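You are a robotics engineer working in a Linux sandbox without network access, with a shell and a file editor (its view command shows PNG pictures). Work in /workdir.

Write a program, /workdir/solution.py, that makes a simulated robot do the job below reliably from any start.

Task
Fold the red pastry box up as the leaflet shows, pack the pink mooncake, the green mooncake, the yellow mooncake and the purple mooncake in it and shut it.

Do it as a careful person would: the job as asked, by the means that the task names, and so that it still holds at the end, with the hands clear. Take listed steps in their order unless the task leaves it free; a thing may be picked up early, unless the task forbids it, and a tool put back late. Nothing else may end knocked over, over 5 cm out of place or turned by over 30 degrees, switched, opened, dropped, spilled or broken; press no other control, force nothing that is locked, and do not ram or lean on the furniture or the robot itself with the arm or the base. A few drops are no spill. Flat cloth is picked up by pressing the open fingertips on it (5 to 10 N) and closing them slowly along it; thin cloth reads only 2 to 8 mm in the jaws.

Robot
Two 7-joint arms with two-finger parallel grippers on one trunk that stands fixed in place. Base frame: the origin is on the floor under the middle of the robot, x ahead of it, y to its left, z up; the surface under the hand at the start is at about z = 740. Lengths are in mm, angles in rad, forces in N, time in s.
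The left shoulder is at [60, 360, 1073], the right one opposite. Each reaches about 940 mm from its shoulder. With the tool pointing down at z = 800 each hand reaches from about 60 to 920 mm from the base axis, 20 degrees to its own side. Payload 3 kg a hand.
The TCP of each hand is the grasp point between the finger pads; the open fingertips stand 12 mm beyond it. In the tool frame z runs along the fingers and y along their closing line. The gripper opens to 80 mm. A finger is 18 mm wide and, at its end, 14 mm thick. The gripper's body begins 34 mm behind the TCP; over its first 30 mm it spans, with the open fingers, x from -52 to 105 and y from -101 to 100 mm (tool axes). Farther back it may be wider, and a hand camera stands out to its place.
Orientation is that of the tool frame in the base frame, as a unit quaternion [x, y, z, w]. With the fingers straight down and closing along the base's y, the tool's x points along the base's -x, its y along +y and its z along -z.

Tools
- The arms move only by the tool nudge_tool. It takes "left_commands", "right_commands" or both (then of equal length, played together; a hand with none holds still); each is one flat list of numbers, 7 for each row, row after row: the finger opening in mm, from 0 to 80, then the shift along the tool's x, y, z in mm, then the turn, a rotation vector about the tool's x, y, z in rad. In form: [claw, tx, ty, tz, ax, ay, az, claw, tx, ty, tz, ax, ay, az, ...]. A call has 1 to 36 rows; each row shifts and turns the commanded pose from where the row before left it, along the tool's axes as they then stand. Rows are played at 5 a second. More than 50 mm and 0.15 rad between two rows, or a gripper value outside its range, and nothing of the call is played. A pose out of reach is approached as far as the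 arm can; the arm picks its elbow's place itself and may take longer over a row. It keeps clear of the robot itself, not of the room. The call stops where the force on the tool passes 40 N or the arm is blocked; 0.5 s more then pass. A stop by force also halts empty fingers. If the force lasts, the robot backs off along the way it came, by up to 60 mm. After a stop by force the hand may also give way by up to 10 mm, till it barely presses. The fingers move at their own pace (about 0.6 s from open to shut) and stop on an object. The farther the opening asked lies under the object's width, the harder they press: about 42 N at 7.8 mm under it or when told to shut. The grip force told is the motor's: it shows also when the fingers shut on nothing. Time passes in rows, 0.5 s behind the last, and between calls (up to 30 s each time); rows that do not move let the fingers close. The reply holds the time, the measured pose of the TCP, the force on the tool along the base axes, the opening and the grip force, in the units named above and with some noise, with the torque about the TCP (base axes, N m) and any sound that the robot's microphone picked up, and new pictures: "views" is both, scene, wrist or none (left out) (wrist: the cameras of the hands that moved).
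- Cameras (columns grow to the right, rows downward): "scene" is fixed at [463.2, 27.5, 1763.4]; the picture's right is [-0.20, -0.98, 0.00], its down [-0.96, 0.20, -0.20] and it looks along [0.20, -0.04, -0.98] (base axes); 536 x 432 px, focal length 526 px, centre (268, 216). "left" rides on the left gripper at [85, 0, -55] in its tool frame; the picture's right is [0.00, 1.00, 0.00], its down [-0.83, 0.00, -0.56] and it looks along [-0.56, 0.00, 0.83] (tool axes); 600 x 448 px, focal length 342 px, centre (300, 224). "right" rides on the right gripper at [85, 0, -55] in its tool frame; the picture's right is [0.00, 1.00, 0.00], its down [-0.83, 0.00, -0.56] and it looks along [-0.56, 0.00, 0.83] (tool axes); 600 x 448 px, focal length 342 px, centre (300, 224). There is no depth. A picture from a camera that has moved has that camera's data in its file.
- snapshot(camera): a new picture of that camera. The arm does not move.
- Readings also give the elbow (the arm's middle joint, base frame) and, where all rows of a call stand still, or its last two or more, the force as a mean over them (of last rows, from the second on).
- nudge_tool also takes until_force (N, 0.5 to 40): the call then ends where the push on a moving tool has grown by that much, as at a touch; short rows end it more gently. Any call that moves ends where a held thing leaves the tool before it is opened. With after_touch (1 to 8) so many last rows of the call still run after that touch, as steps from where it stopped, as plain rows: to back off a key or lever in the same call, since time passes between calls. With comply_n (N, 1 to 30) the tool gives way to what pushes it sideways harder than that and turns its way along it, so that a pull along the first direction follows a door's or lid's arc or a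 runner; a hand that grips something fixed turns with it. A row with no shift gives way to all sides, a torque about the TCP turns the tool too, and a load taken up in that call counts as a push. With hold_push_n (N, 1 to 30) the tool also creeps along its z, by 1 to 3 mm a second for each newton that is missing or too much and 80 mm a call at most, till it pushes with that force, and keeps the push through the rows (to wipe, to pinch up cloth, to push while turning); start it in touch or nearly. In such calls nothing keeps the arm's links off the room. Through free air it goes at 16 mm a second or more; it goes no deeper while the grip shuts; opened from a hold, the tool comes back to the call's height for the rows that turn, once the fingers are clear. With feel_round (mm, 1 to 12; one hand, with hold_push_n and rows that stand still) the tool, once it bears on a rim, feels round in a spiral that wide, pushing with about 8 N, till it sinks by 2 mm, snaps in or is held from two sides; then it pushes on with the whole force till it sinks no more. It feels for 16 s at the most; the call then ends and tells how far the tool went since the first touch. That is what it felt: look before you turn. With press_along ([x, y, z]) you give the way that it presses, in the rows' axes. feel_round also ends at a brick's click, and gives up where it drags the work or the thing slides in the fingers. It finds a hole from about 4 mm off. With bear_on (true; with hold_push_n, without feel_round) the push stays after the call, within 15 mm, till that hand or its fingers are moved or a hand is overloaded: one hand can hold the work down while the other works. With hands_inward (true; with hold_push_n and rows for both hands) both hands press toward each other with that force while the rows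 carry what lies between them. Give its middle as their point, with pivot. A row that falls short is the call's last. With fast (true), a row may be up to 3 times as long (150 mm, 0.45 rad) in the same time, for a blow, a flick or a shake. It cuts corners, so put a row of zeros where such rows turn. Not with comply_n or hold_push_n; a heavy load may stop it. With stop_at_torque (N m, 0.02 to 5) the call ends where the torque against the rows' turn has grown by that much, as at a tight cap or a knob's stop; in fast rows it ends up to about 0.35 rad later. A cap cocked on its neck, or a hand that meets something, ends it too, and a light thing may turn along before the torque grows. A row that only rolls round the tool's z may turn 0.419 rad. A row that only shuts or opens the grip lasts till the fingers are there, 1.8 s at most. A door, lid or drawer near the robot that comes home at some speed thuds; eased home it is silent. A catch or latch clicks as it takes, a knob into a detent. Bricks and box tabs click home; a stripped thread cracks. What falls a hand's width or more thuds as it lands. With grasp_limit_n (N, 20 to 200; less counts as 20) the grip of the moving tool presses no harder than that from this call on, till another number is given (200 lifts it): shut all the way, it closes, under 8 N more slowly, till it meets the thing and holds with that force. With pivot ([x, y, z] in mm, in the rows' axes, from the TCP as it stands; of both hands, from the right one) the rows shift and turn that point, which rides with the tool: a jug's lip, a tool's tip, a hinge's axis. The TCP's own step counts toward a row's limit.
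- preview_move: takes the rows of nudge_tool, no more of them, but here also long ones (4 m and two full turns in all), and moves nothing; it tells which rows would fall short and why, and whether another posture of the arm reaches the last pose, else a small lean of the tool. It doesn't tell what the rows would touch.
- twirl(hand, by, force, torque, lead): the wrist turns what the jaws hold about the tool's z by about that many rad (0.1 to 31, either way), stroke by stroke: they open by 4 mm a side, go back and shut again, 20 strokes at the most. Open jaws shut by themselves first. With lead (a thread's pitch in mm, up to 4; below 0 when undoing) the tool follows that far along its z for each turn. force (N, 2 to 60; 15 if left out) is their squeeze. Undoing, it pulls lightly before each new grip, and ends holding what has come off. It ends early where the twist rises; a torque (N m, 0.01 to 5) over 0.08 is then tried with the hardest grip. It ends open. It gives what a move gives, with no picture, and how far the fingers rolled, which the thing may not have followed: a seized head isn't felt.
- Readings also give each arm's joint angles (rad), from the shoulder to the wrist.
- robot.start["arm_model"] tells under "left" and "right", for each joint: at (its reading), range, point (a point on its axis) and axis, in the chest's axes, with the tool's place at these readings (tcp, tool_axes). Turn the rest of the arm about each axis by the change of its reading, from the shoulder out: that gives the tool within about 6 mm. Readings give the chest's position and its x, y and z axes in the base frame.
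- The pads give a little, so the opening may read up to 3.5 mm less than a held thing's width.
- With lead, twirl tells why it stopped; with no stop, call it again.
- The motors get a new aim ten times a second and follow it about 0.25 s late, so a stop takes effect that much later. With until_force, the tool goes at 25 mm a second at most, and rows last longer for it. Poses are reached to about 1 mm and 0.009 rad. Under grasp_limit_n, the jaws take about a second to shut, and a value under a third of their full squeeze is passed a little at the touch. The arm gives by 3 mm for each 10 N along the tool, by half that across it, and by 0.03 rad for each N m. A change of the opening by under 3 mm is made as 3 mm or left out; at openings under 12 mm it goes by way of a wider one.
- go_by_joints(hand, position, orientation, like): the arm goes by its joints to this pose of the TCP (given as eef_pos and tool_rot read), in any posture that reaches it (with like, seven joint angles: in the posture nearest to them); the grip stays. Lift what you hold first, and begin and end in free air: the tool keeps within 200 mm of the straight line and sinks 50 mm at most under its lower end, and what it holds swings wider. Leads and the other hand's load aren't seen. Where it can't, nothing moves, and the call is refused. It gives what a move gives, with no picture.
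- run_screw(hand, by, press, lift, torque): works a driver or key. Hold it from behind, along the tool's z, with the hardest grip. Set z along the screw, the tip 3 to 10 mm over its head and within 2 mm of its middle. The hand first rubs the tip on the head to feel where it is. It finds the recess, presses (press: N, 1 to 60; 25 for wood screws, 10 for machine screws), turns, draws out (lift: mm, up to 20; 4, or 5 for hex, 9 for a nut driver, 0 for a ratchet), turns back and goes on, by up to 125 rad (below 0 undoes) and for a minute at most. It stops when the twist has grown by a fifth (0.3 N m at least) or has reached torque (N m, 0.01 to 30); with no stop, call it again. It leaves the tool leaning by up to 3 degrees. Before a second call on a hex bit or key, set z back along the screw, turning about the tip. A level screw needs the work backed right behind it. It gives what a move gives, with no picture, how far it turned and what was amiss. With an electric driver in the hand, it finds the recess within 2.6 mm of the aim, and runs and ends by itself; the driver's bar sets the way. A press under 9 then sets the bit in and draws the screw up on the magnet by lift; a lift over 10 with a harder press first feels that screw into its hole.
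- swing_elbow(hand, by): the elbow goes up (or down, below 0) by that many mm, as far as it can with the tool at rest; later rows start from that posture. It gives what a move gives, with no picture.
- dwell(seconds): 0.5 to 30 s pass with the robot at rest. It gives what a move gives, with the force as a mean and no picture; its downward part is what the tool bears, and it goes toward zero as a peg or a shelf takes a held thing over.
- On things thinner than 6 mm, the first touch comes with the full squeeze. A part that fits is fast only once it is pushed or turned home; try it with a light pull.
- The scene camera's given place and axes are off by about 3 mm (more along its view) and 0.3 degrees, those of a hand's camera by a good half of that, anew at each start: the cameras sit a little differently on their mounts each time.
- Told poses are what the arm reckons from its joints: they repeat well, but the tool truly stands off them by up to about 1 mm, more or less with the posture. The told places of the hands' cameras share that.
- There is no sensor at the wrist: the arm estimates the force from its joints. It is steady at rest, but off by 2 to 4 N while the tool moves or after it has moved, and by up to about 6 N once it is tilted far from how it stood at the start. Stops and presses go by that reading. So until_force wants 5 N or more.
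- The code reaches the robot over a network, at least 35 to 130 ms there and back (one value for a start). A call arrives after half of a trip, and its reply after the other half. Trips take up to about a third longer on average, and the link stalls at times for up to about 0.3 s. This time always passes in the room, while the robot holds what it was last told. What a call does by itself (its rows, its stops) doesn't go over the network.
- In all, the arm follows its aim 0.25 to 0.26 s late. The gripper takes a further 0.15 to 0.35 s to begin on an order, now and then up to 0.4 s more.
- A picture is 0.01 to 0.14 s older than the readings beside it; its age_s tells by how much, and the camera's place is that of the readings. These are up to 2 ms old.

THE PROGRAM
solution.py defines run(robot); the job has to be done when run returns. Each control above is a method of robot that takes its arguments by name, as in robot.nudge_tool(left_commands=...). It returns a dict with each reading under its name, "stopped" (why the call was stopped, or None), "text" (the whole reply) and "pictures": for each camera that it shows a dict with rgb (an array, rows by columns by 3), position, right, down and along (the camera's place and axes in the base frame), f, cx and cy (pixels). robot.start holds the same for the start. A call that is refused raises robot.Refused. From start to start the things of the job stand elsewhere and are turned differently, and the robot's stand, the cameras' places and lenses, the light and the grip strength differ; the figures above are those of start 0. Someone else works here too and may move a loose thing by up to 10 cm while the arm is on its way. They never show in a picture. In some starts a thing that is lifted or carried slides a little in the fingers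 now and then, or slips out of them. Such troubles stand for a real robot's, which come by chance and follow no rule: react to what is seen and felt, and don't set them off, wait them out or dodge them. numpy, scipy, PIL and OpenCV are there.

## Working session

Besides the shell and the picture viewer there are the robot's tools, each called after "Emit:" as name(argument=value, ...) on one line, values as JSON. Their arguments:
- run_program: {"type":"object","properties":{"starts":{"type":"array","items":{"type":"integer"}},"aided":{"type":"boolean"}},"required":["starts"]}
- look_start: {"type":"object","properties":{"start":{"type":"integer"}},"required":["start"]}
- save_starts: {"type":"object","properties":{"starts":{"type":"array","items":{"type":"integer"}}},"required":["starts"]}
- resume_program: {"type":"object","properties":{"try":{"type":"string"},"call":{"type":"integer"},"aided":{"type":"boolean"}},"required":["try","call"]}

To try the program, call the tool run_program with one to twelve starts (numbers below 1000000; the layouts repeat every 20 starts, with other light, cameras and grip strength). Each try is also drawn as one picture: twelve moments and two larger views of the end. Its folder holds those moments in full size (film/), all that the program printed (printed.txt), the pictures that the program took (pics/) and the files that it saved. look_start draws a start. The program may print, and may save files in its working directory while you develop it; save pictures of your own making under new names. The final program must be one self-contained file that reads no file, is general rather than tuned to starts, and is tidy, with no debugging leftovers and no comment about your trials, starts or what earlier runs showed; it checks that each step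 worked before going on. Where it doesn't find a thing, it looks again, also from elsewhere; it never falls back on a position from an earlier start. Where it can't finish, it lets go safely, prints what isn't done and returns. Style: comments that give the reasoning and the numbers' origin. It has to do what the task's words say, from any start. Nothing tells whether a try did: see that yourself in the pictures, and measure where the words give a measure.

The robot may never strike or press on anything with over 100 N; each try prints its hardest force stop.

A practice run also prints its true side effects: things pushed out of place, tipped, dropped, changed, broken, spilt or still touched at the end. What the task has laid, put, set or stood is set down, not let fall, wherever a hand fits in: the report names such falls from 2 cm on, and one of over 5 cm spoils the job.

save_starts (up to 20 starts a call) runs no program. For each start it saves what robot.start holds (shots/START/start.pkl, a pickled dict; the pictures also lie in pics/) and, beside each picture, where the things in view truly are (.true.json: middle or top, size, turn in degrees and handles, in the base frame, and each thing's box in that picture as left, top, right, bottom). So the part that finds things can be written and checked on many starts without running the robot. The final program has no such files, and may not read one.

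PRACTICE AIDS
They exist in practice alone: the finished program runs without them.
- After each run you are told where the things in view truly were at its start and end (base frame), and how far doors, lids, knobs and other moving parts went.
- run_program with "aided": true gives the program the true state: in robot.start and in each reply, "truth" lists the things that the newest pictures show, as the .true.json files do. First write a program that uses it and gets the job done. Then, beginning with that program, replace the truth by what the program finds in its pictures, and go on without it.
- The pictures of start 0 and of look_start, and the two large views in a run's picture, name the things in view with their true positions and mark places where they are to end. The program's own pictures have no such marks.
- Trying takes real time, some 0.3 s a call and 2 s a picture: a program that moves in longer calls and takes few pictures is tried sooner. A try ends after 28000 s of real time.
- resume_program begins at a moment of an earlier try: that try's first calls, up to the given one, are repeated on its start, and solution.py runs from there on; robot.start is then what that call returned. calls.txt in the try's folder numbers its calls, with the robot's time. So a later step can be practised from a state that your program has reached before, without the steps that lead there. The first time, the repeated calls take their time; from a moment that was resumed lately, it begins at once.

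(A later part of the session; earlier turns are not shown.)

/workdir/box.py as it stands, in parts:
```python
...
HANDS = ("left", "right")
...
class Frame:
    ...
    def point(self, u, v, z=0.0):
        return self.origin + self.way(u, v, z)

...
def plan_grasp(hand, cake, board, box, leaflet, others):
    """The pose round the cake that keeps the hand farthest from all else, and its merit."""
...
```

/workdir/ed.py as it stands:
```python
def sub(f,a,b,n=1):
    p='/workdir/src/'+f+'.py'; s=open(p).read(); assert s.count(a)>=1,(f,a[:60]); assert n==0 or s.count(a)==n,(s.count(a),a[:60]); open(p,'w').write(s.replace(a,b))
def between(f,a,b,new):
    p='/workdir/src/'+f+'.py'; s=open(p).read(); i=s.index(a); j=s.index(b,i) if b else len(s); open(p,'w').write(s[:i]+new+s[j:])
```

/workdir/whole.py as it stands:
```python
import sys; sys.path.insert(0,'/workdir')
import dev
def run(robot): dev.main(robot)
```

```bash
cd /workdir && sed -n 780,860p box.py && sed -n 1380,1560p box.py
```

```text
        return box.origin + np.dstack([flat.real, flat.imag, points[:, 2] + 0 * flat.real]) @ box.axes

    def cake_gaps(points, share):
        """The gaps between these points, carried that share of the way, and each cake."""
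        flat = box.local(cakes) @ [1, 1j, 0] - share * shift[:, None]
        flat *= np.exp(-1j * share * turn[:, None])
        return cKDTree(points[:, :2]).query(np.dstack([flat.real, flat.imag]))[0] - CAKE_RADIUS

    def inside(points):
        return (BOARD_HALF - np.abs(board.local(placed(points))[..., :2])).min(axis=2)

    # Each column of `spare` is how much room is left over for one demand.
    spare = [inside([(u, v, 0) for u in (-70, 70) for v in (-END_V, FLAP_V)])]
    if on_board:
        spare.append(inside([(u, v, 0) for u, v in on_board]) - 12)
    card = low = card_points(box)
    for hand, pose in poses:
        tcp, wrist = np.moveaxis(placed(box.local([pose.p, pose.p - pose.R[:, 2]])), 1, 0)
        spare.append(LONGEST_STRETCH - stretch(hand, tcp, tcp - wrist)[:, None])
        corners = box.local(hand_points(pose, np.inf))
        spare.append(leaflet_gap(leaflet, placed(corners)).min(axis=1, keepdims=True) - 8)
        points = box.local(hand_points(pose))
        # A cake that leans on the board's edge stands 30 high.
        low = np.vstack([low, points[points[:, 2] < 31]])
    if len(cakes):
        spare.append(cake_gaps(low, 1) - 5)
        at_first = np.minimum(cake_gaps(card, 0), 6)
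        passing = np.min([cake_gaps(card, k / 8) for k in range(1, 8)], axis=0) - at_first
        spare.append(np.where(passing < -1, 3 * passing, np.inf))
    spare = np.hstack(spare)
    lack = np.maximum(-spare, 0).sum(axis=1)
    stay = np.argmin(np.abs(shift) + np.abs(turn))
    # A slide ends a few mm off, so a place with 6 to spare is worth some way; so is lying square.
    best = np.argmin(10 * lack + np.maximum(6 - spare, 0).sum(axis=1) + 0.05 * np.abs(shift)
                     + 10 * np.abs(turn - square))
    return (shift[best], turn[best]) if lack[best] < lack[stay] - 1 else None


def plan_grasp(hand, cake, board, box, leaflet, others):
    """The pose round the cake that keeps the hand farthest from all else, and its merit."""
    card = cKDTree(box.origin + card_points(box, lowest=5) @ box.axes)
    # A cake that tips has upright sides only where its axis comes out.
    axis = cake_seat(board, cake)[1]
    base = 0 if axis is None else np.degrees(np.arctan2(axis[1], axis[0])) + 90
    # Tips that reach below the cake's middle keep it even if it slides a little, so they do where
    # the hand has room.  They stay 4.5 over the board, on which card may lie.
    deep = np.clip(cake[2] - BOARD_Z - 4.5, 0, DEEP_GRIP)
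    # Leaning by 24 about the jaws' line, the hand reaches 70 farther.  The cake then hangs askew
    # over the tray, but not by so much that the floor couldn't right it in the light grip.
    far = axis is None and stretch(hand, cake + TIP * Z, -Z) > LONGEST_STRETCH
    best = (-np.inf, None)
    for turn, depth, lean in product(range(0, 360, 10), (0, deep), range(-24, 25, 12) if far else [0]):
        R = pointing_down([cos(base + turn), sin(base + turn), 0]) @ turned([0, np.radians(lean), 0])
        pose = Pose(cake - (TIP - depth) * R[:, 2], R, CAKE_OPEN)
        points = hand_points(pose)
        gaps = [card.query(points)[0].min() - 2, leaflet_gap(leaflet, points).min() - 4, 10]
        for other in others:
            gaps.append(np.maximum(np.linalg.norm((points - other)[:, :2], axis=1) - CAKE_RADIUS,
                                   points[:, 2] - other[2] - 20).min())
        low = board.local(points[points[:, 2] < BOARD_Z + 1])
        gaps += list((np.abs(low[:, :2]) - BOARD_HALF).max(axis=1) - 4)
        merit = (min(gaps) + (depth if min(gaps) > 3 else -depth) - abs(lean) / 2
                 - max(abs(twist(hand, pose)) - 150, 0) - abs(twist(hand, pose)) / 100
                 - max(stretch(hand, pose.p, R[:, 2]) - LONGEST_STRETCH, 0)
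                 - (0 if axis is None else 25 * abs(sin(turn))))
        best = max(best, (merit, pose), key=lambda pair: pair[0])
    return best


# ------------------------------------------------------------------------------------- the job

# Four cakes lie 7 apart round the middle of the tray, which the doubled front wall shifts by 2.
SPOTS = [np.array([u, 2.0 + v]) for u in (-27, 27) for v in (-27, 27)]
# Fingertips at this height take a cake over the rim, even one that hangs askew and has slid.
CARRY_Z = RIM + CAKE_HEIGHT / 2 + 13
# The palm, 46 over the fingertips, is wider than the tray and would meet its rim 2 lower.
LOWEST_IN_TRAY = 12.5


def finger_on_card(length, angle):
    """Where a fingertip holds a panel at this angle, 12 short of its end: (inside its crease, z).
        With the jaws on a diagonal the fingers find room in the corners and between the cakes.
        """
        poses = [self.box.pose((*spot, z), self.box.tool((u, v)), w) for u in (-1, 1) for v in (-1, 1)]
        return min(poses, key=lambda pose: abs(twist(hand, pose)))

    def free_spots(self, colour):
        taken = [self.box.local(self.cakes[c])[:2] for c in CAKES if c != colour and self.is_packed(c)]
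        return [s for s in SPOTS if all(np.linalg.norm(s - t) > 2 * CAKE_RADIUS - 8 for t in taken)]

    def seek(self, colour):
        for u, v in ((-110, 200), (-200, 260), (-40, 280), (-110, 140)):
            if colour in self.overview(u=u, v=v):
                return
        raise Trouble(f"the {colour} mooncake is not to be seen")

    def grasp_for(self, colour):
        """The hand that gets at the cake and the tray best, its pose round the cake, and its room."""
        others = [p for c, p in self.cakes.items() if c != colour]
        tray, options = self.box.point(0, 0, 30), []
        for hand in HANDS:
            room, pose = plan_grasp(hand, self.cakes[colour], self.board, self.box, self.leaflet, others)
            farthest = max(stretch(hand, pose.p, pose.R[:, 2]), stretch(hand, tray, -Z))
            merit = room - max(farthest - LONGEST_STRETCH, 0) - farthest / 20
            options.append((merit, hand, pose, room))
        return max(options, key=lambda option: option[0])[1:]

    def pick(self, colour, hand, pose):
        """Close in on the cake by sight, grip it lightly and lift it."""
        rig = self.rig
        other = HANDS[1 - HANDS.index(hand)]
        side = 1 if other == "left" else -1
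        rig.travel({other: self.parked(other, side * max(side * pose.p[1], side * self.box.origin[1]))})
        for height in (80, 35, 35, 35):
            rig.travel({hand: Pose(pose.p + height * Z, *pose[1:])}, clear=70 if height > 35 else 0)
            cake, before = self.sighting([rig.view(hand)], colour), self.cakes[colour]
            if cake is None:
                raise Trouble(f"the {colour} mooncake is not where it was")
            self.cakes[colour] = cake
            moved = np.linalg.norm(cake - before)
            if moved > 8:
                raise Trouble(f"the {colour} mooncake has moved")
            pose = pose._replace(p=pose.p + cake - before)
            if height == 35 and moved < 3:
                break
        rig.move(hand, pose, step=4, until_force=7)
        if not self.grip_softly(hand, pose):
            raise Trouble(f"the fingers get no hold on the {colour} mooncake")
        self.carrier, self.taken_at = hand, pose
        rig.move(hand, rig.raised(hand, CARRY_Z), step=15)
        self.check_held(colour)

    def grip_softly(self, hand, pose):
        """Find an opening that holds the cake at this pose without denting it, and lift it by 19.

        A cake weighs half a newton and dents at 7, and the jaws press with 20 once they are asked
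        for 1 mm less than they meet.  So the opening comes down by 0.3 at a time, each time from
        53, since a shorter stroke isn't made as asked.  A cake that is met askew is 48.6 wide.
        """
        rig, w, touches = self.rig, 48.6, 0
        while w > 42 and touches < 7:
            rig.move(hand, pose._replace(w=53))
            rig.move(hand, pose._replace(w=w))
            force = rig.steady_squeeze(hand)
            touches += bool(touches or force > 0.7)
            # The first touch may be one finger's alone, which only moves the cake to the middle.
            if (1.8 if touches < 2 else 0.9) < force < 7:
                # By 19 the pads would leave a cake that stays behind, and it couldn't fall far.
                rig.move(hand, Pose(pose.p + 19 * Z, pose.R, w), step=3)
                if rig.steady_squeeze(hand) > 0.7:
                    return True
                rig.move(hand, rig.aim[hand]._replace(w=CAKE_OPEN))
                rig.move(hand, pose, step=4, until_force=7)
            w += 0.45 if force >= 7 else -0.3
        rig.move(hand, pose)
        return False

    def check_held(self, colour):
        """See the cake between the fingers, or else feel it there; returns the picture."""
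        rig, hand = self.rig, self.carrier
        view, (p, R, _) = rig.view(hand), rig.measured(hand)
        due = np.zeros(view.size, np.uint8)
        cv2.fillConvexPoly(due, cv2.convexHull(np.int32(cake_silhouette(view, p + TIP * R[:, 2]))), 1)
        if view.shows(colour)[due > 0].mean() < 0.4 and rig.steady_squeeze(hand) < 0.4:
            self.carrier = None
            raise Trouble(f"the {colour} mooncake is not in the hand")
        return view

    def set_down(self, pose):
        """Lower the cake to this pose, let it go and rise."""
        rig, hand = self.rig, self.carrier
        p, R, w = pose._replace(w=rig.aim[hand].w)
        rig.move(hand, Pose(p + (rig.aim[hand].p - p) * Z, R, w), Pose(p + 10 * Z, R, w), step=12)
        rig.move(hand, Pose(p - 0.5 * Z, R, w), step=3)
        rig.move(hand, Pose(p - 0.5 * Z, R, pose.w))
        self.carrier = None
        rig.move(hand, rig.raised(hand, 90), step=15)

    def pack(self, colour):
        rig = self.rig
        if not self.carrier:
            self.seek(colour)
            hand, pose, room = self.grasp_for(colour)
            # One that has slipped into the tray is set down anew, if the fingers fit round it.
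            if self.is_packed(colour) and room < 0:
                return
            self.pick(colour, hand, pose)
        hand, spots = self.carrier, self.free_spots(colour)
        if not spots:
            raise Trouble("the tray has no free place")
        # Each hand fills its own end of the tray first.
        spot = min(spots, key=lambda s: s[1] * (-1 if hand == self.box.rear else 1) - s[0] / 10)
        rig.travel({hand: self.setting(hand, spot, CARRY_Z, rig.aim[hand].w)}, clear=CARRY_Z)
        # The cake hides much of the box now, so this look only counts if the box has been moved.
        before = self.box
        self.refit([self.check_held(colour), rig.view("scene")])
        if np.linalg.norm(self.box.origin - before.origin) < 7:
            self.box = before
        depth = TIP - np.linalg.norm(self.cakes[colour] - self.taken_at.p)
        self.set_down(self.setting(hand, spot, max(CARD + CAKE_HEIGHT / 2 - depth, LOWEST_IN_TRAY), 54))
        self.seek(colour)
        if not self.is_packed(colour):
            raise Trouble(f"the {colour} mooncake is not in the box")

    def check_packing(self):
        """Every cake's place was noted anew after the last one went in; any stray is packed again."""
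        for colour in CAKES:
            if not self.is_packed(colour):
                self.pack(colour)

    # --- shutting

    def behind_lid(self, v, z, lean):
        """Shut fingers behind the lid, by the edge of their tips that points to the tray."""
        return self.box.pose((0, v, z), self.box.tool((0, 1), (0, lean)), 0, (-FINGER_HALF, 0, TIP))

    def clamp(self, ajar, gap=0.3):
        """One fingertip behind the back wall, 47 high, and the other one, 80 away, on the lid."""
        heel, way = np.array([END_V + 1.5 + gap, 47.0]), np.array([-cos(ajar), sin(ajar)])
        off = on_lid(ajar, 0) - heel
        toe = on_lid(ajar, -off @ way + np.sqrt((off @ way) ** 2 - off @ off + 80 ** 2))
        return self.by_front_finger(toe, np.degrees(np.arctan2(toe[1] - heel[1], heel[0] - toe[0])), 80)

    def room_to_pack_and_shut(self):
        def poses():
            rear, front = self.box.rear, self.box.front
            return ([(h, self.setting(h, s, 14, 54)) for h in HANDS for s in SPOTS]
                    + [(front, self.wall_hold(30)), (front, self.rim_hold()),
                       (rear, self.behind_lid(290, 35, 38)),
                       (rear, self.by_front_finger((10, 56), 8, 80)),
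                       (rear, self.by_front_finger((20, 110), 45, 80))])

        self.make_room(poses)

    def wall_hold(self, w=0, z=43):
        """The front hand round the near wall's rim, leaning out of the other hand's way."""
        return self.box.pose((-SIDE_U, -25, z), self.box.tool((0, -1), (0, -46)), w, (0, 0, 6))

    def back_wall(self):
        """Break the back wall's crease in, lifting the lid by its near wing; it then stays raised."""
        rig = self.rig

        def at(angle, w, r=124):
            # The grip lies r from the crease and 27 up the wing.  The wrist turns along only half
            # way, or it would meet the other arm.
            place = (2 - WING_U, END_V + r * cos(angle) - 27 * sin(angle),
                     1.5 + r * sin(angle) + 27 * cos(angle))
            return self.box.pose(place, self.box.tool((0, 1), (0, -angle / 2)), w, (0, 0, 3))

        rear, front, now = self.box.rear, self.box.front, self.box.angles["back wall"]
        # The crease is stiff enough to tip the whole tray up, so the tray is held down beside it.
        rig.travel({front: self.wall_hold(30), rear: at(now, 24, 123)}, clear=100)
        rig.pinch(front)
        rig.move(front, self.wall_hold(z=37), step=2)
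        rig.pinch(rear)
        rig.move(rear, *[at(a, 0) for a in np.linspace(now, 54, 15)])
        rig.dwell(3)
        rig.move(rear, at(54, 20))
        rig.move(rear, at(54, 20, 170))
        rig.travel({rear: self.lookout(rear)})
        rig.unpinch(front)
        self.expect({"back wall": 15})
```

```bash
cd /workdir && cp whole.py solution.py && cat dev.py
```

```text
"""dev wrapper: proxy robot that logs, saves views with truth"""
import sys,pickle,inspect,numpy as np,os
np.set_printoptions(precision=1,suppress=True,linewidth=200)
def log(*a):
    with open('log.txt','a') as f: f.write(' '.join(str(x) for x in a)+'\n')
def ii(x): return ','.join('%d'%round(a) for a in x)
SH={'inner wall':'IW','wall top':'WT','front wall':'FW','left lid wing':'lW','right lid wing':'rW','right front ear':'rFE','left front ear':'lFE','right back ear':'rBE','left back ear':'lBE','lid flap':'FL','lid':'LID','back wall':'BW','right side':'rS','left side':'lS'}
KNOWN={'stops so far','stopped','text','t','chest position','chest axes','pictures','truth','heard','taken'}
class Proxy:
    def __init__(s,robot,save=True):
        s.r=robot; s.start=robot.start; s.Refused=robot.Refused; s.T={}; s.now={}; s.old={}; s.n=0; s.rig=None; s.save=save; s.note(robot.start); s.age={}; s.faults=[]; s.count=0
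    def note(s,rep):
        s.now={}
        for t in rep.get('truth') or []:
            n=t['name'].replace('red pastry box','').strip(); n=SH.get(n,n or 'box'); s.T[n]=t; s.now[n]=t
    def state(s):
        o=[]
        for k in SH.values():
            if k in s.now and abs(s.now[k]['now']-s.old.get(k,0))>1.9: s.old[k]=s.now[k]['now']; o.append(f"{k}={s.old[k]:.0f}")
        b=s.now.get('box')
        if b:
            q=np.array([*b['centre'],b['yaw']%360,b['tilt']])
            if abs(q-s.old.get('box',0)).max()>1: s.old['box']=q; o.append('box=%.0f,%.0f,%.0f,%.0f,t%.0f'%tuple(q))
        for k,t in s.now.items():
            if k.endswith('mooncake') and 'goal' not in k:
                q=np.array([*t['centre'],t['tilt']])
                if abs(q-s.old.get(k,0)).max()>2: s.old[k]=q; o.append(k[:2]+'=%.0f,%.0f,%.0f,t%.0f'%tuple(q))
        return ' '.join(o)
    def pose(s):
        """true x,y,heading from the newest truth"""
        N=s.now
        if 'box' not in N: return None
        t=N['box']; a=np.radians(t['yaw']); A=[(0,0)];B=[t['centre'][:2]]
        flat=abs(N.get('BW',{'now':9})['now'])<2
        for n,q,ok in (('FW',(0,-81.5),1),('BW',(0,81.5),1),('rS',(76.5,0),1),('lS',(-76.5,0),1),('LID',(0,134.7),flat),('FL',(0,287.6),flat)):
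            if n in N and ok: A.append(q);B.append(N[n]['pivot'][:2])
        A=np.array(A)@[1,1j];B=np.array(B)@[1,1j]
        r=((B-B.mean())*np.conj(A-A.mean())).sum()+3000*np.exp(1j*a); r/=abs(r); o=B.mean()-r*A.mean()
        return np.array([o.real,o.imag,np.degrees(np.angle(r))+90])
    def where(s):
        o=[]; f=sys._getframe(2)
        while f:
            if f.f_code.co_filename.endswith('box.py') and f.f_code.co_name not in ('play','move','run','view','<listcomp>','<lambda>','attempt','<dictcomp>'): o.append((f.f_code.co_name,f.f_lineno))
            f=f.f_back
        return '<'.join(n for n,_ in o[:2])+(':%d'%o[0][1] if o else '')
    def __getattr__(s,name):
        def call(**kw):
            hit=False
            if name=='nudge_tool' and s.faults and s.where().startswith(s.faults[0][0]):
                s.count+=1
                if s.count==s.faults[0][1]:
                    for k in kw:
                        if k.endswith('_commands'): kw[k]=kw[k][:7*max(1,int(len(kw[k])//7*s.faults[0][2]))]
                    s.faults.pop(0); s.count=0; hit=True
            rep=getattr(s.r,name)(**kw); s.n+=1
            if hit:
                from scipy.spatial.transform import Rotation as Ro
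                cm={}
                for h in ('left','right'):
                    a=s.rig.aim[h]; d=[0,0,0] if h+'_commands' in kw else a.R.T@(np.add(rep[h+'_eef_pos'],[*s.rig.mounts[h][6:],0])-a.p)
                    cm[h+'_commands']=[float(kw[h+'_commands'][-7] if h+'_commands' in kw else a.w),*map(float,d),0,0,0]
                rep=dict(s.r.nudge_tool(**cm)); s.n+=1; rep['stopped']='INJECTED'
            if name=='preview_move': return rep
            s.note(rep); o=f"{s.n} {s.where()} t{rep.get('t',0):.0f}"
            if name=='snapshot':
                o+=' '+kw['camera']
                if s.save: pickle.dump(dict(cam=kw['camera'],pic=rep['pictures'][kw['camera']],truth=s.now,pose=s.pose(),where=s.where(),read={k:v for k,v in rep.items() if k[:4] in('left','righ')}),open(f'v{s.n:03d}.pkl','wb'))
            for h in ('left','right') if name!='snapshot' else ():
                F=np.array(rep[h+'_wrist_force']); moved=h+'_commands' in kw
                if s.rig and name!='snapshot' and (moved or np.linalg.norm(F)>8):
                    o+=f" {h[0] if moved else '('+h[0]} e{ii(np.array(rep[h+'_eef_pos'])-s.rig.aim[h].p)} F{ii(F)}"
                    if moved and (rep[h+'_grasp_force']>.5 and s.rig.aim[h].w>1 or abs(rep[h+'_width']-s.rig.aim[h].w)>1): o+=f" w{rep[h+'_width']}/{rep[h+'_grasp_force']}"
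            for k in rep:
                if k not in KNOWN and k[:4] not in ('left','righ'): o+=f' {k}={rep[k]}'
            if name!='snapshot':
                lo=np.array([-2.862,-1.728,-2.862,.105,-2.862,-.576,-3.648]); hi=np.array([2.862,1.728,2.862,3.037,2.862,3.124,2.077])
                for h in ('left','right'):
                    q=np.array(rep[h+'_joint angles']); m=np.minimum(q-lo,hi-q)
                    with open('joints.txt','a') as f: f.write(f"{s.n} {h} {s.where().split(':')[0]} "+' '.join('%.2f'%x for x in q)+'\n')
                    if name=='go_by_joints' and h==kw['hand']: o+=f" UNTWIST {h} "+' '.join('%.1f'%x for x in q)
                if 'out of reach' in rep['text'] or 'short by' in rep['text']: o+=' SHORT '+[l for l in rep['text'].split('\n') if 'out of reach' in l or 'short by' in l][0][:260]
            if rep.get('heard'): o+=' heard='+rep['heard']
            if rep['stopped']: o+=' STOP '+rep['stopped'][:100]
            log(o,'|',s.state())
            return rep
        return call
def load(robot,save=True):
    M={'__name__':'box'}; src=open('/workdir/box.py').read().replace('for mishaps in range(4)','for mishaps in range(4+len(P.faults))').replace('    return (shift[best], turn[best]) if','    globals()["LACK"]=(lack[stay],np.flatnonzero(spare[stay]<0)); return (shift[best], turn[best]) if'); exec(compile(src,'/workdir/box.py','exec'),M)
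    P=Proxy(robot,save); init=M['Rig'].__init__
    def new(self,r): init(self,r); P.rig=self
    M['Rig'].__init__=new; M['print']=lambda *a:(log('PRINT',*a),print(*a)); M['log']=log; M['P']=P
    return M,P
def true_angles(P,box):
    far='r' if np.cos(np.radians(P.T['box']['yaw']))>0 else 'l'; near='l' if far=='r' else 'r'
    N={'front wall':'FW','wall top':'WT','inner wall':'IW','back wall':'BW','lid':'LID','flap':'FL'}
    for s,k in (('near',near),('far',far)): N.update({s+' wall':k+'S',s+' wing':k+'W',s+' front ear':k+'FE',s+' back ear':k+'BE'})
    return {n:P.T[k]['now'] for n,k in N.items() if k in P.T}
def main(robot,first=0,last=99,setup=None,faults=()):
    M,P=load(robot); P.faults=list(faults); Job=M['Job']; refit=Job.refit; plan=M['plan_place']
    def refit2(self,views,creases=()):
        b0=self.box; r=refit(self,views,creases); tp=P.pose(); o='FIT moved %.1f'%np.linalg.norm(b0.origin-self.box.origin)
        if tp is not None:
            e=self.box.place-tp; A=true_angles(P,self.box); o+=' err %.1f,%.1f,%.1f '%(e[0],e[1],M['wrapped'](e[2]))
            more={'front wall':['wall top','inner wall'],'back wall':['lid']}
            o+=' '.join('%s %.0f(%.0f)'%(c,self.box.angles[c],A.get(c,-999)) for c0 in creases for c in [c0]+more.get(c0,[]))
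        else: o+=' '+' '.join('%s %.0f'%(c,self.box.angles[c]) for c in creases)
        log(o); pickle.dump(dict(place=self.box.place,angles=self.box.angles,mounts=self.rig.mounts,board=self.board.place,leaflet=self.leaflet.place,cakes=self.cakes),open(f's{P.n:03d}.pkl','wb'))
        return r
    def plan2(*a,**k):
        r=plan(*a,**k); log('PLAN',r and '%.0f,%.0f,%.0fdeg'%(r[0].real,r[0].imag,np.degrees(r[1])),'lack',*M['LACK']); return r
    Job.refit=refit2; M['plan_place']=plan2
    job=Job(P)
    if setup: setup(M,P,job)
    for i,(name,step,cr) in list(enumerate(job.steps()))[first:last]:
        log('STEP',i,name,'call',P.n)
        if not job.attempt(name,step,cr): log('FAILED',name); job.give_up(); break
        if i==0: log('FIT survey err',job.box.place-P.pose() if P.pose() is not None else '', 'leaflet',job.board.local(job.leaflet.origin),list(job.cakes))
    else: log('DONE')
    P.snapshot(camera='scene')
def restore(run,n):
    def setup(M,P,job):
        import glob
        f=[f for f in sorted(glob.glob(f'/workdir/runs/{run}/s[0-9]*.pkl')) if int(f[-7:-4])<=n][-1]; S=pickle.load(open(f,'rb'))
        job.box=M['Box'](*S['place'],S['angles']); job.board=M['Frame'](*S['board']); job.leaflet=M['Frame'](*S['leaflet']); job.cakes=S['cakes']; P.n=n
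        for c in S['mounts']: job.rig.mounts[c][:]=S['mounts'][c]
        for h in M['HANDS']: job.rig.aim[h]=job.rig.measured(h)._replace(w=float(np.clip(round(job.rig.measured(h).w),0,80)))
    return setup
```

```bash
cd /workdir && python3 - <<'E'
from ed import *
sub('f_pack','''        others = [p for c, p in self.cakes.items() if c != colour]
        tray, options = self.box.point(0, 0, 30), []
        for hand in HANDS:
            room, pose = plan_grasp(hand, self.cakes[colour], self.board, self.box, self.leaflet, others)
''','''        cake, others = self.cakes[colour], [p for c, p in self.cakes.items() if c != colour]
        tray, options = self.box.point(0, 0, 30), []
        for hand in HANDS:
            room, pose = plan_grasp(hand, cake, self.board, self.box, self.leaflet, others)
''')
E
./mk; awk 'length>104' box.py | wc -l; awk '{if(length>m)m=length}END{print m}' box.py; cat solution.py
```

```text
0
104
import sys; sys.path.insert(0,'/workdir')
import dev
def run(robot): dev.main(robot)
```

Emit:
run_program(starts=[305,301,308], aided=true)

```text
start 305: the program ran to its end; ended at 1017 s after 603 calls; force stops 0; side effects: none; picture: runs/105_start305/film.png
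truly, at the start (base frame, mm): red pastry box middle [562.0, 80.0, 750.0], turned -179.0 degrees; pink mooncake middle [520.0, 307.0, 760.0], turned -91.0 degrees; red pastry box inside top [562.0, 79.0, 752.0], turned -179.0 degrees; green mooncake middle [597.0, -290.0, 760.0], turned 36.0 degrees; yellow mooncake middle [818.0, 183.0, 751.0], turned -34.0 degrees; purple mooncake middle [698.0, -333.0, 760.0], turned 116.0 degrees; red pastry box lid flap middle [568.0, -229.0, 750.0], turned to 0.0 degrees (shut 90.0, open 0.0); red pastry box left lid wing middle [659.0, -132.0, 750.0], turned to 0.0 degrees (shut 90.0, open 0.0); red pastry box lid middle [566.0, -131.0, 750.0], turned to 0.0 degrees (shut 90.0, open 0.0); red pastry box left front ear middle [662.0, 190.0, 750.0], turned to -0.0 degrees (shut 90.0, open 0.0); red pastry box wall top middle [559.0, 218.0, 750.0], turned to -0.0 degrees (shut 90.0, open 0.0); red pastry box front wall middle [559.0, 188.0, 750.0], turned to -0.0 degrees (shut 90.0, open 0.0); red pastry box inner wall middle [558.0, 248.0, 750.0], turned to 0.0 degrees (shut 90.0, open 0.0); red pastry box left side middle [665.0, 82.0, 750.0], turned to -0.0 degrees (shut 90.0, open 0.0); red pastry box right lid wing middle [474.0, -136.0, 750.0], turned to 0.0 degrees (shut 90.0, open 0.0); red pastry box left back ear middle [667.0, -25.0, 750.0], turned to 0.0 degrees (shut 90.0, open 0.0)
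truly, at the end (base frame, mm): red pastry box middle [542.0, 75.0, 750.0], turned -178.0 degrees; red pastry box wall top middle [539.0, 153.0, 804.0], turned to 90.4 degrees (shut 90.0, open 0.0); red pastry box front wall middle [539.0, 157.0, 777.0], turned to 89.5 degrees (shut 90.0, open 0.0); red pastry box inner wall middle [539.0, 149.0, 777.0], turned to 88.9 degrees (shut 90.0, open 0.0); red pastry box lid flap middle [539.0, 145.0, 776.0], turned to 85.5 degrees (shut 90.0, open 0.0); red pastry box lid middle [542.0, 68.0, 801.0], turned to 94.3 degrees (shut 90.0, open 0.0); red pastry box right lid wing middle [470.0, 68.0, 780.0], turned to 90.3 degrees (shut 90.0, open 0.0); red pastry box right side middle [466.0, 72.0, 777.0], turned to 90.5 degrees (shut 90.0, open 0.0); red pastry box left lid wing middle [612.0, 73.0, 780.0], turned to 94.6 degrees (shut 90.0, open 0.0); red pastry box left side middle [618.0, 78.0, 777.0], turned to 91.4 degrees (shut 90.0, open 0.0); red pastry box back wall middle [545.0, -8.0, 777.0], turned to 87.8 degrees (shut 90.0, open 0.0); maple pastry board middle [564.0, -14.0, 744.0], turned -89.0 degrees; pastry box leaflet middle [889.0, -101.0, 873.0], turned -101.0 degrees
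truly, parts that move: red pastry box lid flap turns from 90 (shut) to 0 (open) degrees: 0 at the start, -0.1 to 129.3 on the way, 85.5 at the end; red pastry box left lid wing turns from 90 (shut) to 0 (open) degrees: 0 at the start, 0 to 162.3 on the way, 94.6 at the end; red pastry box lid turns from 90 (shut) to 0 (open) degrees: 0 at the start, -5.4 to 94.3 on the way, 94.3 at the end; red pastry box left front ear turns from 90 (shut) to 0 (open) degrees: -0 at the start, -11.2 to 144.7 on the way, 89.6 at the end; red pastry box wall top turns from 90 (shut) to 0 (open) degrees: -0 at the start, -0 to 97.9 on the way, 90.4 at the end; red pastry box front wall turns from 90 (shut) to 0 (open) degrees: -0 at the start, -0.8 to 90.7 on the way, 89.5 at the end; red pastry box inner wall turns from 90 (shut) to 0 (open) degrees: 0 at the start, 0 to 110.7 on the way, 88.9 at the end; red pastry box left side turns from 90 (shut) to 0 (open) degrees: -0 at the start, -0 to 149.1 on the way, 91.4 at the end
packing the purple mooncake: the fingers get no hold on the purple mooncake

start 301: the program ran to its end; ended at 1024 s after 579 calls; force stops 0; side effects: none; picture: runs/105_start301/film.png
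truly, at the start (base frame, mm): red pastry box middle [600.0, 194.0, 750.0], turned 180.0 degrees; pink mooncake middle [524.0, 447.0, 760.0], turned -27.0 degrees; red pastry box inside top [600.0, 192.0, 752.0], turned 180.0 degrees; green mooncake middle [560.0, -279.0, 760.0], turned 144.0 degrees; yellow mooncake middle [780.0, 358.0, 756.0], turned 86.0 degrees; purple mooncake middle [707.0, -256.0, 760.0], turned 60.0 degrees; red pastry box right front ear middle [498.0, 301.0, 750.0], turned to -0.0 degrees (shut 90.0, open 0.0); red pastry box front wall middle [601.0, 302.0, 750.0], turned to -0.0 degrees (shut 90.0, open 0.0); red pastry box wall top middle [601.0, 332.0, 750.0], turned to -0.0 degrees (shut 90.0, open 0.0); red pastry box right side middle [497.0, 194.0, 750.0], turned to -0.0 degrees (shut 90.0, open 0.0); red pastry box lid flap middle [600.0, -116.0, 750.0], turned to 0.0 degrees (shut 90.0, open 0.0); red pastry box inner wall middle [601.0, 361.0, 750.0], turned to 0.0 degrees (shut 90.0, open 0.0); red pastry box lid middle [600.0, -18.0, 750.0], turned to 0.0 degrees (shut 90.0, open 0.0); red pastry box left lid wing middle [693.0, -21.0, 750.0], turned to 0.0 degrees (shut 90.0, open 0.0); red pastry box left front ear middle [704.0, 301.0, 750.0], turned to -0.0 degrees (shut 90.0, open 0.0); red pastry box right lid wing middle [508.0, -21.0, 750.0], turned to 0.0 degrees (shut 90.0, open 0.0)
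truly, at the end (base frame, mm): red pastry box middle [523.0, 208.0, 750.0], turned 180.0 degrees; red pastry box wall top middle [523.0, 286.0, 804.0], turned to 89.8 degrees (shut 90.0, open 0.0); red pastry box front wall middle [523.0, 290.0, 777.0], turned to 89.5 degrees (shut 90.0, open 0.0); red pastry box inner wall middle [523.0, 283.0, 777.0], turned to 89.4 degrees (shut 90.0, open 0.0); red pastry box lid flap middle [523.0, 278.0, 776.0], turned to 85.4 degrees (shut 90.0, open 0.0); red pastry box lid middle [523.0, 201.0, 801.0], turned to 94.4 degrees (shut 90.0, open 0.0); red pastry box right lid wing middle [451.0, 203.0, 780.0], turned to 89.9 degrees (shut 90.0, open 0.0); red pastry box right side middle [447.0, 208.0, 777.0], turned to 90.3 degrees (shut 90.0, open 0.0); red pastry box left lid wing middle [594.0, 203.0, 780.0], turned to 93.1 degrees (shut 90.0, open 0.0); red pastry box left side middle [599.0, 208.0, 777.0], turned to 91.4 degrees (shut 90.0, open 0.0); red pastry box back wall middle [523.0, 125.0, 777.0], turned to 87.8 degrees (shut 90.0, open 0.0); maple pastry board middle [601.0, 100.0, 744.0], turned -90.0 degrees
truly, parts that move: red pastry box right front ear turns from 90 (shut) to 0 (open) degrees: -0 at the start, -46.6 to 145.9 on the way, 89.6 at the end; red pastry box front wall turns from 90 (shut) to 0 (open) degrees: -0 at the start, -0.3 to 90.7 on the way, 89.5 at the end; red pastry box wall top turns from 90 (shut) to 0 (open) degrees: -0 at the start, -0 to 97.7 on the way, 89.8 at the end; red pastry box right side turns from 90 (shut) to 0 (open) degrees: -0 at the start, -0 to 153.7 on the way, 90.3 at the end; red pastry box lid flap turns from 90 (shut) to 0 (open) degrees: 0 at the start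, -0.1 to 128.8 on the way, 85.4 at the end; red pastry box inner wall turns from 90 (shut) to 0 (open) degrees: 0 at the start, 0 to 109.9 on the way, 89.4 at the end; red pastry box lid turns from 90 (shut) to 0 (open) degrees: 0 at the start, -7.4 to 94.4 on the way, 94.4 at the end; red pastry box left lid wing turns from 90 (shut) to 0 (open) degrees: 0 at the start, 0 to 159 on the way, 93.1 at the end

start 308: the program ran to its end; ended at 1002 s after 571 calls; force stops 0; side effects: none; picture: runs/105_start308/film.png
truly, at the start (base frame, mm): red pastry box middle [600.0, 194.0, 750.0], turned 180.0 degrees; pink mooncake middle [533.0, 462.0, 760.0], turned 48.0 degrees; red pastry box inside top [600.0, 192.0, 752.0], turned 180.0 degrees; green mooncake middle [529.0, -209.0, 760.0], turned -76.0 degrees; yellow mooncake middle [767.0, 422.0, 758.0], turned 95.0 degrees; purple mooncake middle [778.0, -201.0, 756.0], turned -165.0 degrees; red pastry box lid flap middle [600.0, -116.0, 750.0], turned to 0.0 degrees (shut 90.0, open 0.0); red pastry box lid middle [600.0, -18.0, 750.0], turned to 0.0 degrees (shut 90.0, open 0.0); red pastry box left lid wing middle [692.0, -21.0, 750.0], turned to 0.0 degrees (shut 90.0, open 0.0); red pastry box inner wall middle [600.0, 361.0, 750.0], turned to 0.0 degrees (shut 90.0, open 0.0); red pastry box wall top middle [600.0, 332.0, 750.0], turned to 0.0 degrees (shut 90.0, open 0.0); red pastry box front wall middle [600.0, 302.0, 750.0], turned to -0.0 degrees (shut 90.0, open 0.0); red pastry box right front ear middle [497.0, 301.0, 750.0], turned to -0.0 degrees (shut 90.0, open 0.0); red pastry box right lid wing middle [508.0, -21.0, 750.0], turned to 0.0 degrees (shut 90.0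, open 0.0); red pastry box left front ear middle [703.0, 301.0, 750.0], turned to -0.0 degrees (shut 90.0, open 0.0); red pastry box right side middle [497.0, 194.0, 750.0], turned to -0.0 degrees (shut 90.0, open 0.0)
truly, at the end (base frame, mm): red pastry box wall top middle [580.0, 229.0, 804.0], turned to 89.9 degrees (shut 90.0, open 0.0); red pastry box front wall middle [580.0, 232.0, 777.0], turned to 89.5 degrees (shut 90.0, open 0.0); red pastry box inner wall middle [580.0, 225.0, 777.0], turned to 89.3 degrees (shut 90.0, open 0.0); red pastry box lid flap middle [580.0, 221.0, 778.0], turned to 86.2 degrees (shut 90.0, open 0.0); red pastry box lid middle [581.0, 143.0, 802.0], turned to 93.6 degrees (shut 90.0, open 0.0); red pastry box right lid wing middle [509.0, 146.0, 781.0], turned to 90.2 degrees (shut 90.0, open 0.0); red pastry box right side middle [504.0, 150.0, 777.0], turned to 90.3 degrees (shut 90.0, open 0.0); red pastry box left lid wing middle [651.0, 147.0, 781.0], turned to 95.6 degrees (shut 90.0, open 0.0); red pastry box left side middle [657.0, 151.0, 777.0], turned to 91.2 degrees (shut 90.0, open 0.0); red pastry box back wall middle [581.0, 68.0, 777.0], turned to 87.8 degrees (shut 90.0, open 0.0); maple pastry board middle [600.0, 99.0, 744.0], turned -90.0 degrees; pastry box leaflet middle [924.0, 110.0, 873.0], turned -91.0 degrees
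truly, parts that move: red pastry box lid flap turns from 90 (shut) to 0 (open) degrees: 0 at the start, -0.1 to 130.6 on the way, 86.2 at the end; red pastry box lid turns from 90 (shut) to 0 (open) degrees: 0 at the start, -2.9 to 93.6 on the way, 93.6 at the end; red pastry box left lid wing turns from 90 (shut) to 0 (open) degrees: 0 at the start, 0 to 163.2 on the way, 95.6 at the end; red pastry box inner wall turns from 90 (shut) to 0 (open) degrees: 0 at the start, 0 to 109.2 on the way, 89.3 at the end; red pastry box wall top turns from 90 (shut) to 0 (open) degrees: 0 at the start, -0.1 to 89.9 on the way, 89.9 at the end; red pastry box front wall turns from 90 (shut) to 0 (open) degrees: -0 at the start, -0.8 to 90.6 on the way, 89.5 at the end; red pastry box right front ear turns from 90 (shut) to 0 (open) degrees: -0 at the start, -60.3 to 143.2 on the way, 89.6 at the end; red pastry box right lid wing turns from 90 (shut) to 0 (open) degrees: 0 at the start, 0 to 159.9 on the way, 90.2 at the end
```

```bash
cd /workdir; ./ck 105; cat solution.py
```

```text
runs/105_start301
117 ears:1172 t251 r e7,25,0 F1,0,-2 w3.8/0.0 stopped in row 5 (right hand)=the held thing left the tool; the commanded 
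DONE
;G F-1 w45.2/5.5 pi778,t0;P F-1 w45.2/5.4 pi831,t0;T F-1 w45.2/5.8 pi831,t0;S F-1 w45.2/5.0 pi775,t0;S F0 w45.2/5.2 pi765,t0;S F0 ;S F1 
G F-3 w44.7/4.7 gr779,t0;P F-2 w44.7/5.0 gr833,t0;T F-2 w44.7/4.9 gr832,t0;S F-1 w44.7/5.2 gr777,t0;S F-1 w44.7/5.6 gr766,t0;S F-1 gr763,t0;S F-2 
G F-1 w44.4/21.0 ye756,t12
G F-1 w46.4/4.7 ye774,t12;P F-1 w46.4/4.8 ye829,t12;T F-3 w46.4/5.0 ye830,t12;S F-1 w46.4/4.5 ye775,t12;S F0 w46.4/3.7 ye766,t7;S F0 ye763,t0;S F0 
G F-2 w45.5/1.5 pu779,t0;P F-3 w45.5/1.2 pu831,t0;T F-2 w45.5/2.2 pu834,t0;S F-1 w45.5/1.4 pu776,t0;S F-1 w45.5/1.3 pu766,t0;S F0 pu763,t0;S F-4 ;
runs/105_start305
PRINT packing the purple mooncake: the fingers get no hold on the purple mooncake
DONE
;G F-2 w45.0/3.9 pi779,t0;P F-2 w45.0/3.8 pi832,t0;T F-2 w45.0/3.8 pi831,t0;S F-1 w45.0/4.4 pi777,t0;S F0 w45.0/4.4 pi766,t0;S F1 pi763,t0;S F-1 
G F-1 w45.1/4.3 gr779,t0;P F-2 w45.1/4.1 gr832,t0;T F0 w45.1/4.5 gr832,t0;S F-1 w45.1/4.2 gr776,t1;S F-2 w45.1/3.9 gr766,t1;S F-1 gr763,t0;S F-1 
G F-1 w46.0/1.3 ye771,t0;P F-1 w46.0/2.0 ye828,t0;T F-1 w46.0/1.9 ye827,t12;S F1 w46.0/1.4 ye774,t12;S F0 w45.9/1.3 ye764,t1;S F1 ;S F-2 
G F-2 w43.0/4.2 pu779,t0;P F-2 w43.0/4.7 pu831,t0;T F-1 w43.0/4.6 pu835,t1;S F0 w43.0/4.2 pu777,t1;S F0 w43.0/4.5 pu767,t1;S F0 pu763,t0;S F0 ;
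runs/105_start308
DONE
;G F-1 w44.6/4.1 pi779,t0;P F-1 w44.6/4.3 pi832,t0;T F-1 w44.6/3.9 pi832,t0;S F-1 w44.6/3.7 pi775,t0;S F-1 w44.6/4.0 pi766,t0;S F-1 pi763,t0;S F-1 
G F-1 w46.4/1.4 gr779,t0;P F-2 gr829,t0;T F1 w46.4/1.1 gr830,t1;S F1 w46.4/1.1 gr773,t0;S F2 w46.4/0.6 gr763,t0;S F1 ;S F0 
G F0 w45.0/4.3 ye776,t17;P F1 w45.0/4.8 ye831,t17;T F-2 w45.0/3.9 ye831,t17;S F0 w45.0/4.4 ye775,t17;S F1 w44.6/4.4 ye765,t5;S F0 ye763,t0;S F0 
G F-1 w45.7/1.5 pu774,t13;P F0 w45.7/1.6 pu829,t13;T F0 w45.7/1.9 pu829,t12;S F1 w45.7/2.0 pu773,t12;S F4 w45.4/1.1 pu763,t0;S F1 ;S F0 ;
import sys; sys.path.insert(0,'/workdir')
import dev
def run(robot): dev.main(robot)
```

```bash
cd /workdir && ./st 105_start301 13 | cut -c1-150; echo ------; ./st 105_start305 14 200 | cut -c1-150
```

```text
/workdir/runs/105_start301
STEP 13 packing the yellow mooncake call 429
430 travel<side_views:663 t794 l e0,0,0 F1,-1,-2 r e-1,-1,0 F1,0,-1 | 
FIT moved 0.2 err 1.4,-0.5,-0.1 
433 travel<pick:663 t800 r e0,0,-1 F1,1,-2 | 
434 travel<pick:663 t803 l e0,-1,-1 F0,0,-2 | 
436 travel<pick:663 t805 l e0,0,0 F0,-1,-1 | 
438 pick<pack:1424 t808 l e2,1,-1 F1,-1,0 | 
439 grip_softly<pick:1440 t809 l e2,1,-1 F1,-1,0 | 
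440 grip_softly<pick:1441 t810 l e2,1,0 F1,-1,-1 w44.4/21.0 | ye=783,358,756,t12
441 dwell<steady_squeeze:589 t811 | 
442 dwell<steady_squeeze:589 t812 | 
443 dwell<steady_squeeze:589 t813 | 
444 grip_softly<pick:1440 t814 l e2,1,0 F1,-1,0 | 
445 grip_softly<pick:1441 t820 l e2,1,0 F1,-1,0 w48.7/0.7 | 
446 dwell<steady_squeeze:589 t821 | 
447 dwell<steady_squeeze:589 t822 | 
448 dwell<steady_squeeze:589 t823 | 
449 grip_softly<pick:1440 t824 l e2,1,0 F1,-1,0 | 
450 grip_softly<pick:1441 t825 l e2,1,0 F1,-1,0 w47.8/1.0 | 
451 dwell<steady_squeeze:589 t826 | 
452 dwell<steady_squeeze:589 t827 | 
453 dwell<steady_squeeze:589 t828 | 
454 grip_softly<pick:1440 t829 l e2,1,0 F1,-1,0 | 
455 grip_softly<pick:1441 t830 l e2,1,-1 F1,-1,0 w46.4/4.4 | 
456 dwell<steady_squeeze:589 t831 | 
457 dwell<steady_squeeze:589 t832 | 
458 dwell<steady_squeeze:589 t834 | 
459 grip_softly<pick:1447 t835 l e1,1,-1 F0,0,-1 w46.4/4.7 | ye=783,359,774,t12
460 dwell<steady_squeeze:589 t836 | 
461 dwell<steady_squeeze:589 t838 | 
462 dwell<steady_squeeze:589 t839 | 
463 pick<pack:1428 t840 l e1,0,-1 F2,-3,-1 w46.4/4.8 | ye=783,358,829,t12
465 travel<pack:663 t844 l e0,0,0 F1,0,-3 w46.4/5.0 | ye=495,231,830,t12
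FIT moved 0.4 err 1.2,-0.4,-0.0 
468 set_down<pack:1471 t846 l e1,0,0 F0,-1,-1 w46.4/4.5 | ye=495,231,775,t12
469 set_down<pack:1472 t848 l e0,0,0 F1,-1,0 w46.4/3.7 | ye=495,231,766,t7
470 set_down<pack:1473 t848 l e0,0,0 F2,-1,0 | ye=494,231,763,t0
471 set_down<pack:1475 t850 l e0,1,0 F2,-2,0 | 
472 travel<side_views:663 t853 l e1,0,0 F0,-2,-1 r e0,-1,0 F0,1,-1 | 
FIT moved 0.2 err 1.2,-0.6,-0.0 
------
/workdir/runs/105_start305
STEP 14 packing the purple mooncake call 441
442 travel<side_views:663 t778 l e0,0,0 F0,0,0 r e0,0,0 F-1,0,1 | 
FIT moved 0.1 err 0.3,-1.5,-0.1 
445 travel<pick:663 t784 l e-1,0,0 F0,0,0 | 
446 travel<pick:663 t788 r e1,0,1 F-1,-1,0 | 
448 travel<pick:663 t789 r e0,1,0 F0,-1,-1 | 
450 pick<pack:1424 t792 r e0,0,0 F0,0,0 | 
451 grip_softly<pick:1440 t793 r e0,0,0 F0,0,0 | 
452 grip_softly<pick:1441 t794 r e0,0,0 F0,-1,0 | 
453 grip_softly<pick:1440 t796 r e0,0,0 F0,-1,0 | 
454 grip_softly<pick:1441 t797 r e0,0,0 F0,0,0 | 
455 grip_softly<pick:1440 t798 r e0,0,0 F0,0,0 | 
456 grip_softly<pick:1441 t799 r e0,0,0 F0,0,0 | 
457 grip_softly<pick:1440 t800 r e0,0,0 F0,0,0 | 
458 grip_softly<pick:1441 t801 r e0,0,0 F0,0,0 | 
459 grip_softly<pick:1440 t802 r e0,0,0 F0,0,0 | 
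460 grip_softly<pick:1441 t803 r e0,0,0 F0,0,0 | 
461 grip_softly<pick:1440 t804 r e0,0,0 F0,0,0 | 
462 grip_softly<pick:1441 t805 r e0,0,0 F0,0,0 | 
463 grip_softly<pick:1440 t806 r e0,0,0 F0,0,0 | 
464 grip_softly<pick:1441 t808 r e0,0,0 F0,0,0 | 
465 grip_softly<pick:1440 t809 r e0,0,0 F0,0,0 | 
466 grip_softly<pick:1441 t810 r e0,0,0 F0,-1,0 w46.4/1.2 | 
467 dwell<steady_squeeze:589 t811 | 
468 dwell<steady_squeeze:589 t812 | 
469 dwell<steady_squeeze:589 t813 | 
470 grip_softly<pick:1440 t814 r e0,0,0 F0,-1,0 | 
471 grip_softly<pick:1441 t816 r e0,0,0 F0,-1,0 | 
472 grip_softly<pick:1440 t817 r e0,0,0 F0,-1,0 | 
473 grip_softly<pick:1441 t818 r e0,0,0 F0,-1,0 | 
474 grip_softly<pick:1440 t819 r e0,0,0 F0,-1,0 | 
475 grip_softly<pick:1441 t820 r e0,0,0 F0,-1,0 | 
476 grip_softly<pick:1440 t821 r e0,0,0 F0,0,0 | 
477 grip_softly<pick:1441 t822 r e0,0,0 F0,-1,0 | 
478 grip_softly<pick:1440 t823 r e0,0,0 F0,-1,0 | 
479 grip_softly<pick:1441 t824 r e0,0,0 F0,-1,0 w44.7/0.7 | 
480 dwell<steady_squeeze:589 t826 | 
481 dwell<steady_squeeze:589 t826 | 
482 dwell<steady_squeeze:589 t828 | 
483 grip_softly<pick:1440 t829 r e0,0,0 F0,0,0 | 
484 grip_softly<pick:1441 t830 r e0,0,0 F0,0,0 | 
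485 grip_softly<pick:1453 t831 r e0,0,0 F0,0,0 | 
PRINT packing the purple mooncake: the fingers get no hold on the purple mooncake
486 withdraw<let_go:716 t833 r e0,0,0 F0,0,-1 | 
487 withdraw<let_go:718 t834 r e0,0,-1 F0,-1,-1 | 
488 withdraw<let_go:719 t836 r e0,0,0 F0,-1,0 | 
489 withdraw<let_go:716 t837 l e0,0,0 F-1,0,0 | 
490 withdraw<let_go:719 t838 l e0,0,0 F-1,0,0 | 
491 travel<side_views:663 t842 l e0,-1,-1 F0,0,0 r e-1,-1,-1 F0,-1,0 | 
FIT moved 0.2 err 0.4,-1.3,-0.1 
494 travel<pick:663 t848 l e-1,0,1 F1,-1,0 | 
495 travel<pick:663 t851 r e1,1,0 F0,0,-1 | 
497 travel<pick:663 t853 r e0,0,0 F1,0,0 | 
499 pick<pack:1424 t856 r e0,1,0 F0,0,0 | 
500 grip_softly<pick:1440 t857 r e0,1,0 F0,0,0 | 
501 grip_softly<pick:1441 t858 r e0,1,0 F0,0,0 | 
502 grip_softly<pick:1440 t859 r e0,1,0 F0,0,0 | 
503 grip_softly<pick:1441 t860 r e0,1,0 F0,0,0 | 
504 grip_softly<pick:1440 t861 r e0,1,0 F0,0,0 | 
505 grip_softly<pick:1441 t862 r e0,1,0 F0,0,0 | 
506 grip_softly<pick:1440 t863 r e0,1,0 F0,0,0 | 
507 grip_softly<pick:1441 t864 r e0,1,0 F0,0,0 | 
508 grip_softly<pick:1440 t865 r e0,1,0 F0,0,0 | 
509 grip_softly<pick:1441 t866 r e0,1,0 F0,0,0 | 
510 grip_softly<pick:1440 t868 r e0,1,0 F0,0,0 | 
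511 grip_softly<pick:1441 t868 r e0,1,0 F0,0,0 | 
512 grip_softly<pick:1440 t870 r e0,1,0 F0,0,0 | 
513 grip_softly<pick:1441 t871 r e0,1,0 F0,0,0 | 
514 grip_softly<pick:1440 t872 r e0,1,0 F0,0,0 | 
515 grip_softly<pick:1441 t873 r e0,1,0 F0,0,0 | 
516 grip_softly<pick:1440 t874 r e0,1,0 F0,0,0 | 
517 grip_softly<pick:1441 t875 r e0,1,0 F0,0,0 | 
518 grip_softly<pick:1440 t876 r e0,1,0 F0,0,0 | 
519 grip_softly<pick:1441 t877 r e0,1,0 F0,0,0 | 
520 grip_softly<pick:1440 t878 r e0,1,0 F0,0,0 | 
521 grip_softly<pick:1441 t879 r e0,1,0 F0,0,0 | 
522 grip_softly<pick:1440 t880 r e0,1,0 F0,0,0 | 
523 grip_softly<pick:1441 t881 r e0,1,0 F0,0,0 | 
524 grip_softly<pick:1440 t882 r e0,1,0 F0,0,0 | 
525 grip_softly<pick:1441 t883 r e0,1,0 F0,0,0 | 
526 grip_softly<pick:1440 t884 r e0,1,0 F0,0,0 | 
527 grip_softly<pick:1441 t890 r e0,1,0 F0,0,0 | 
528 grip_softly<pick:1440 t891 r e0,1,0 F0,0,0 | 
529 grip_softly<pick:1441 t892 r e0,1,0 F0,0,0 w44.3/0.6 | 
530 dwell<steady_squeeze:589 t893 | 
531 dwell<steady_squeeze:589 t894 | 
532 dwell<steady_squeeze:589 t895 | 
533 grip_softly<pick:1440 t896 r e0,1,0 F0,0,0 | 
534 grip_softly<pick:1441 t897 r e0,1,0 F0,0,0 w43.1/4.6 | 
535 dwell<steady_squeeze:589 t898 | 
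536 dwell<steady_squeeze:589 t899 | 
537 dwell<steady_squeeze:589 t900 | 
538 grip_softly<pick:1447 t902 r e0,1,0 F0,0,-2 w43.0/4.2 | pu=696,-332,779,t0
539 dwell<steady_squeeze:589 t903 | 
540 dwell<steady_squeeze:589 t904 | 
541 dwell<steady_squeeze:589 t905 | 
542 pick<pack:1428 t907 r e-1,0,-1 F0,-1,-2 w43.0/4.7 | pu=696,-332,831,t0
544 travel<pack:663 t911 r e1,0,2 F-1,-1,-1 w43.0/4.6 | pu=516,41,835,t1
FIT moved 2.0 err 0.2,0.7,-0.3 
547 set_down<pack:1471 t913 r e0,0,0 F0,1,0 w43.0/4.2 | pu=515,41,777,t1
548 set_down<pack:1472 t914 r e0,1,1 F1,0,0 w43.0/4.5 | pu=515,41,767,t1
549 set_down<pack:1473 t916 r e0,1,1 F1,0,0 | pu=515,41,763,t0
550 set_down<pack:1475 t917 r e0,0,0 F0,0,0 | 
551 travel<side_views:663 t921 l e0,0,-1 F0,0,-1 r e0,1,1 F0,-1,0 | 
FIT moved 0.2 err 0.5,-1.5,-0.1 
```

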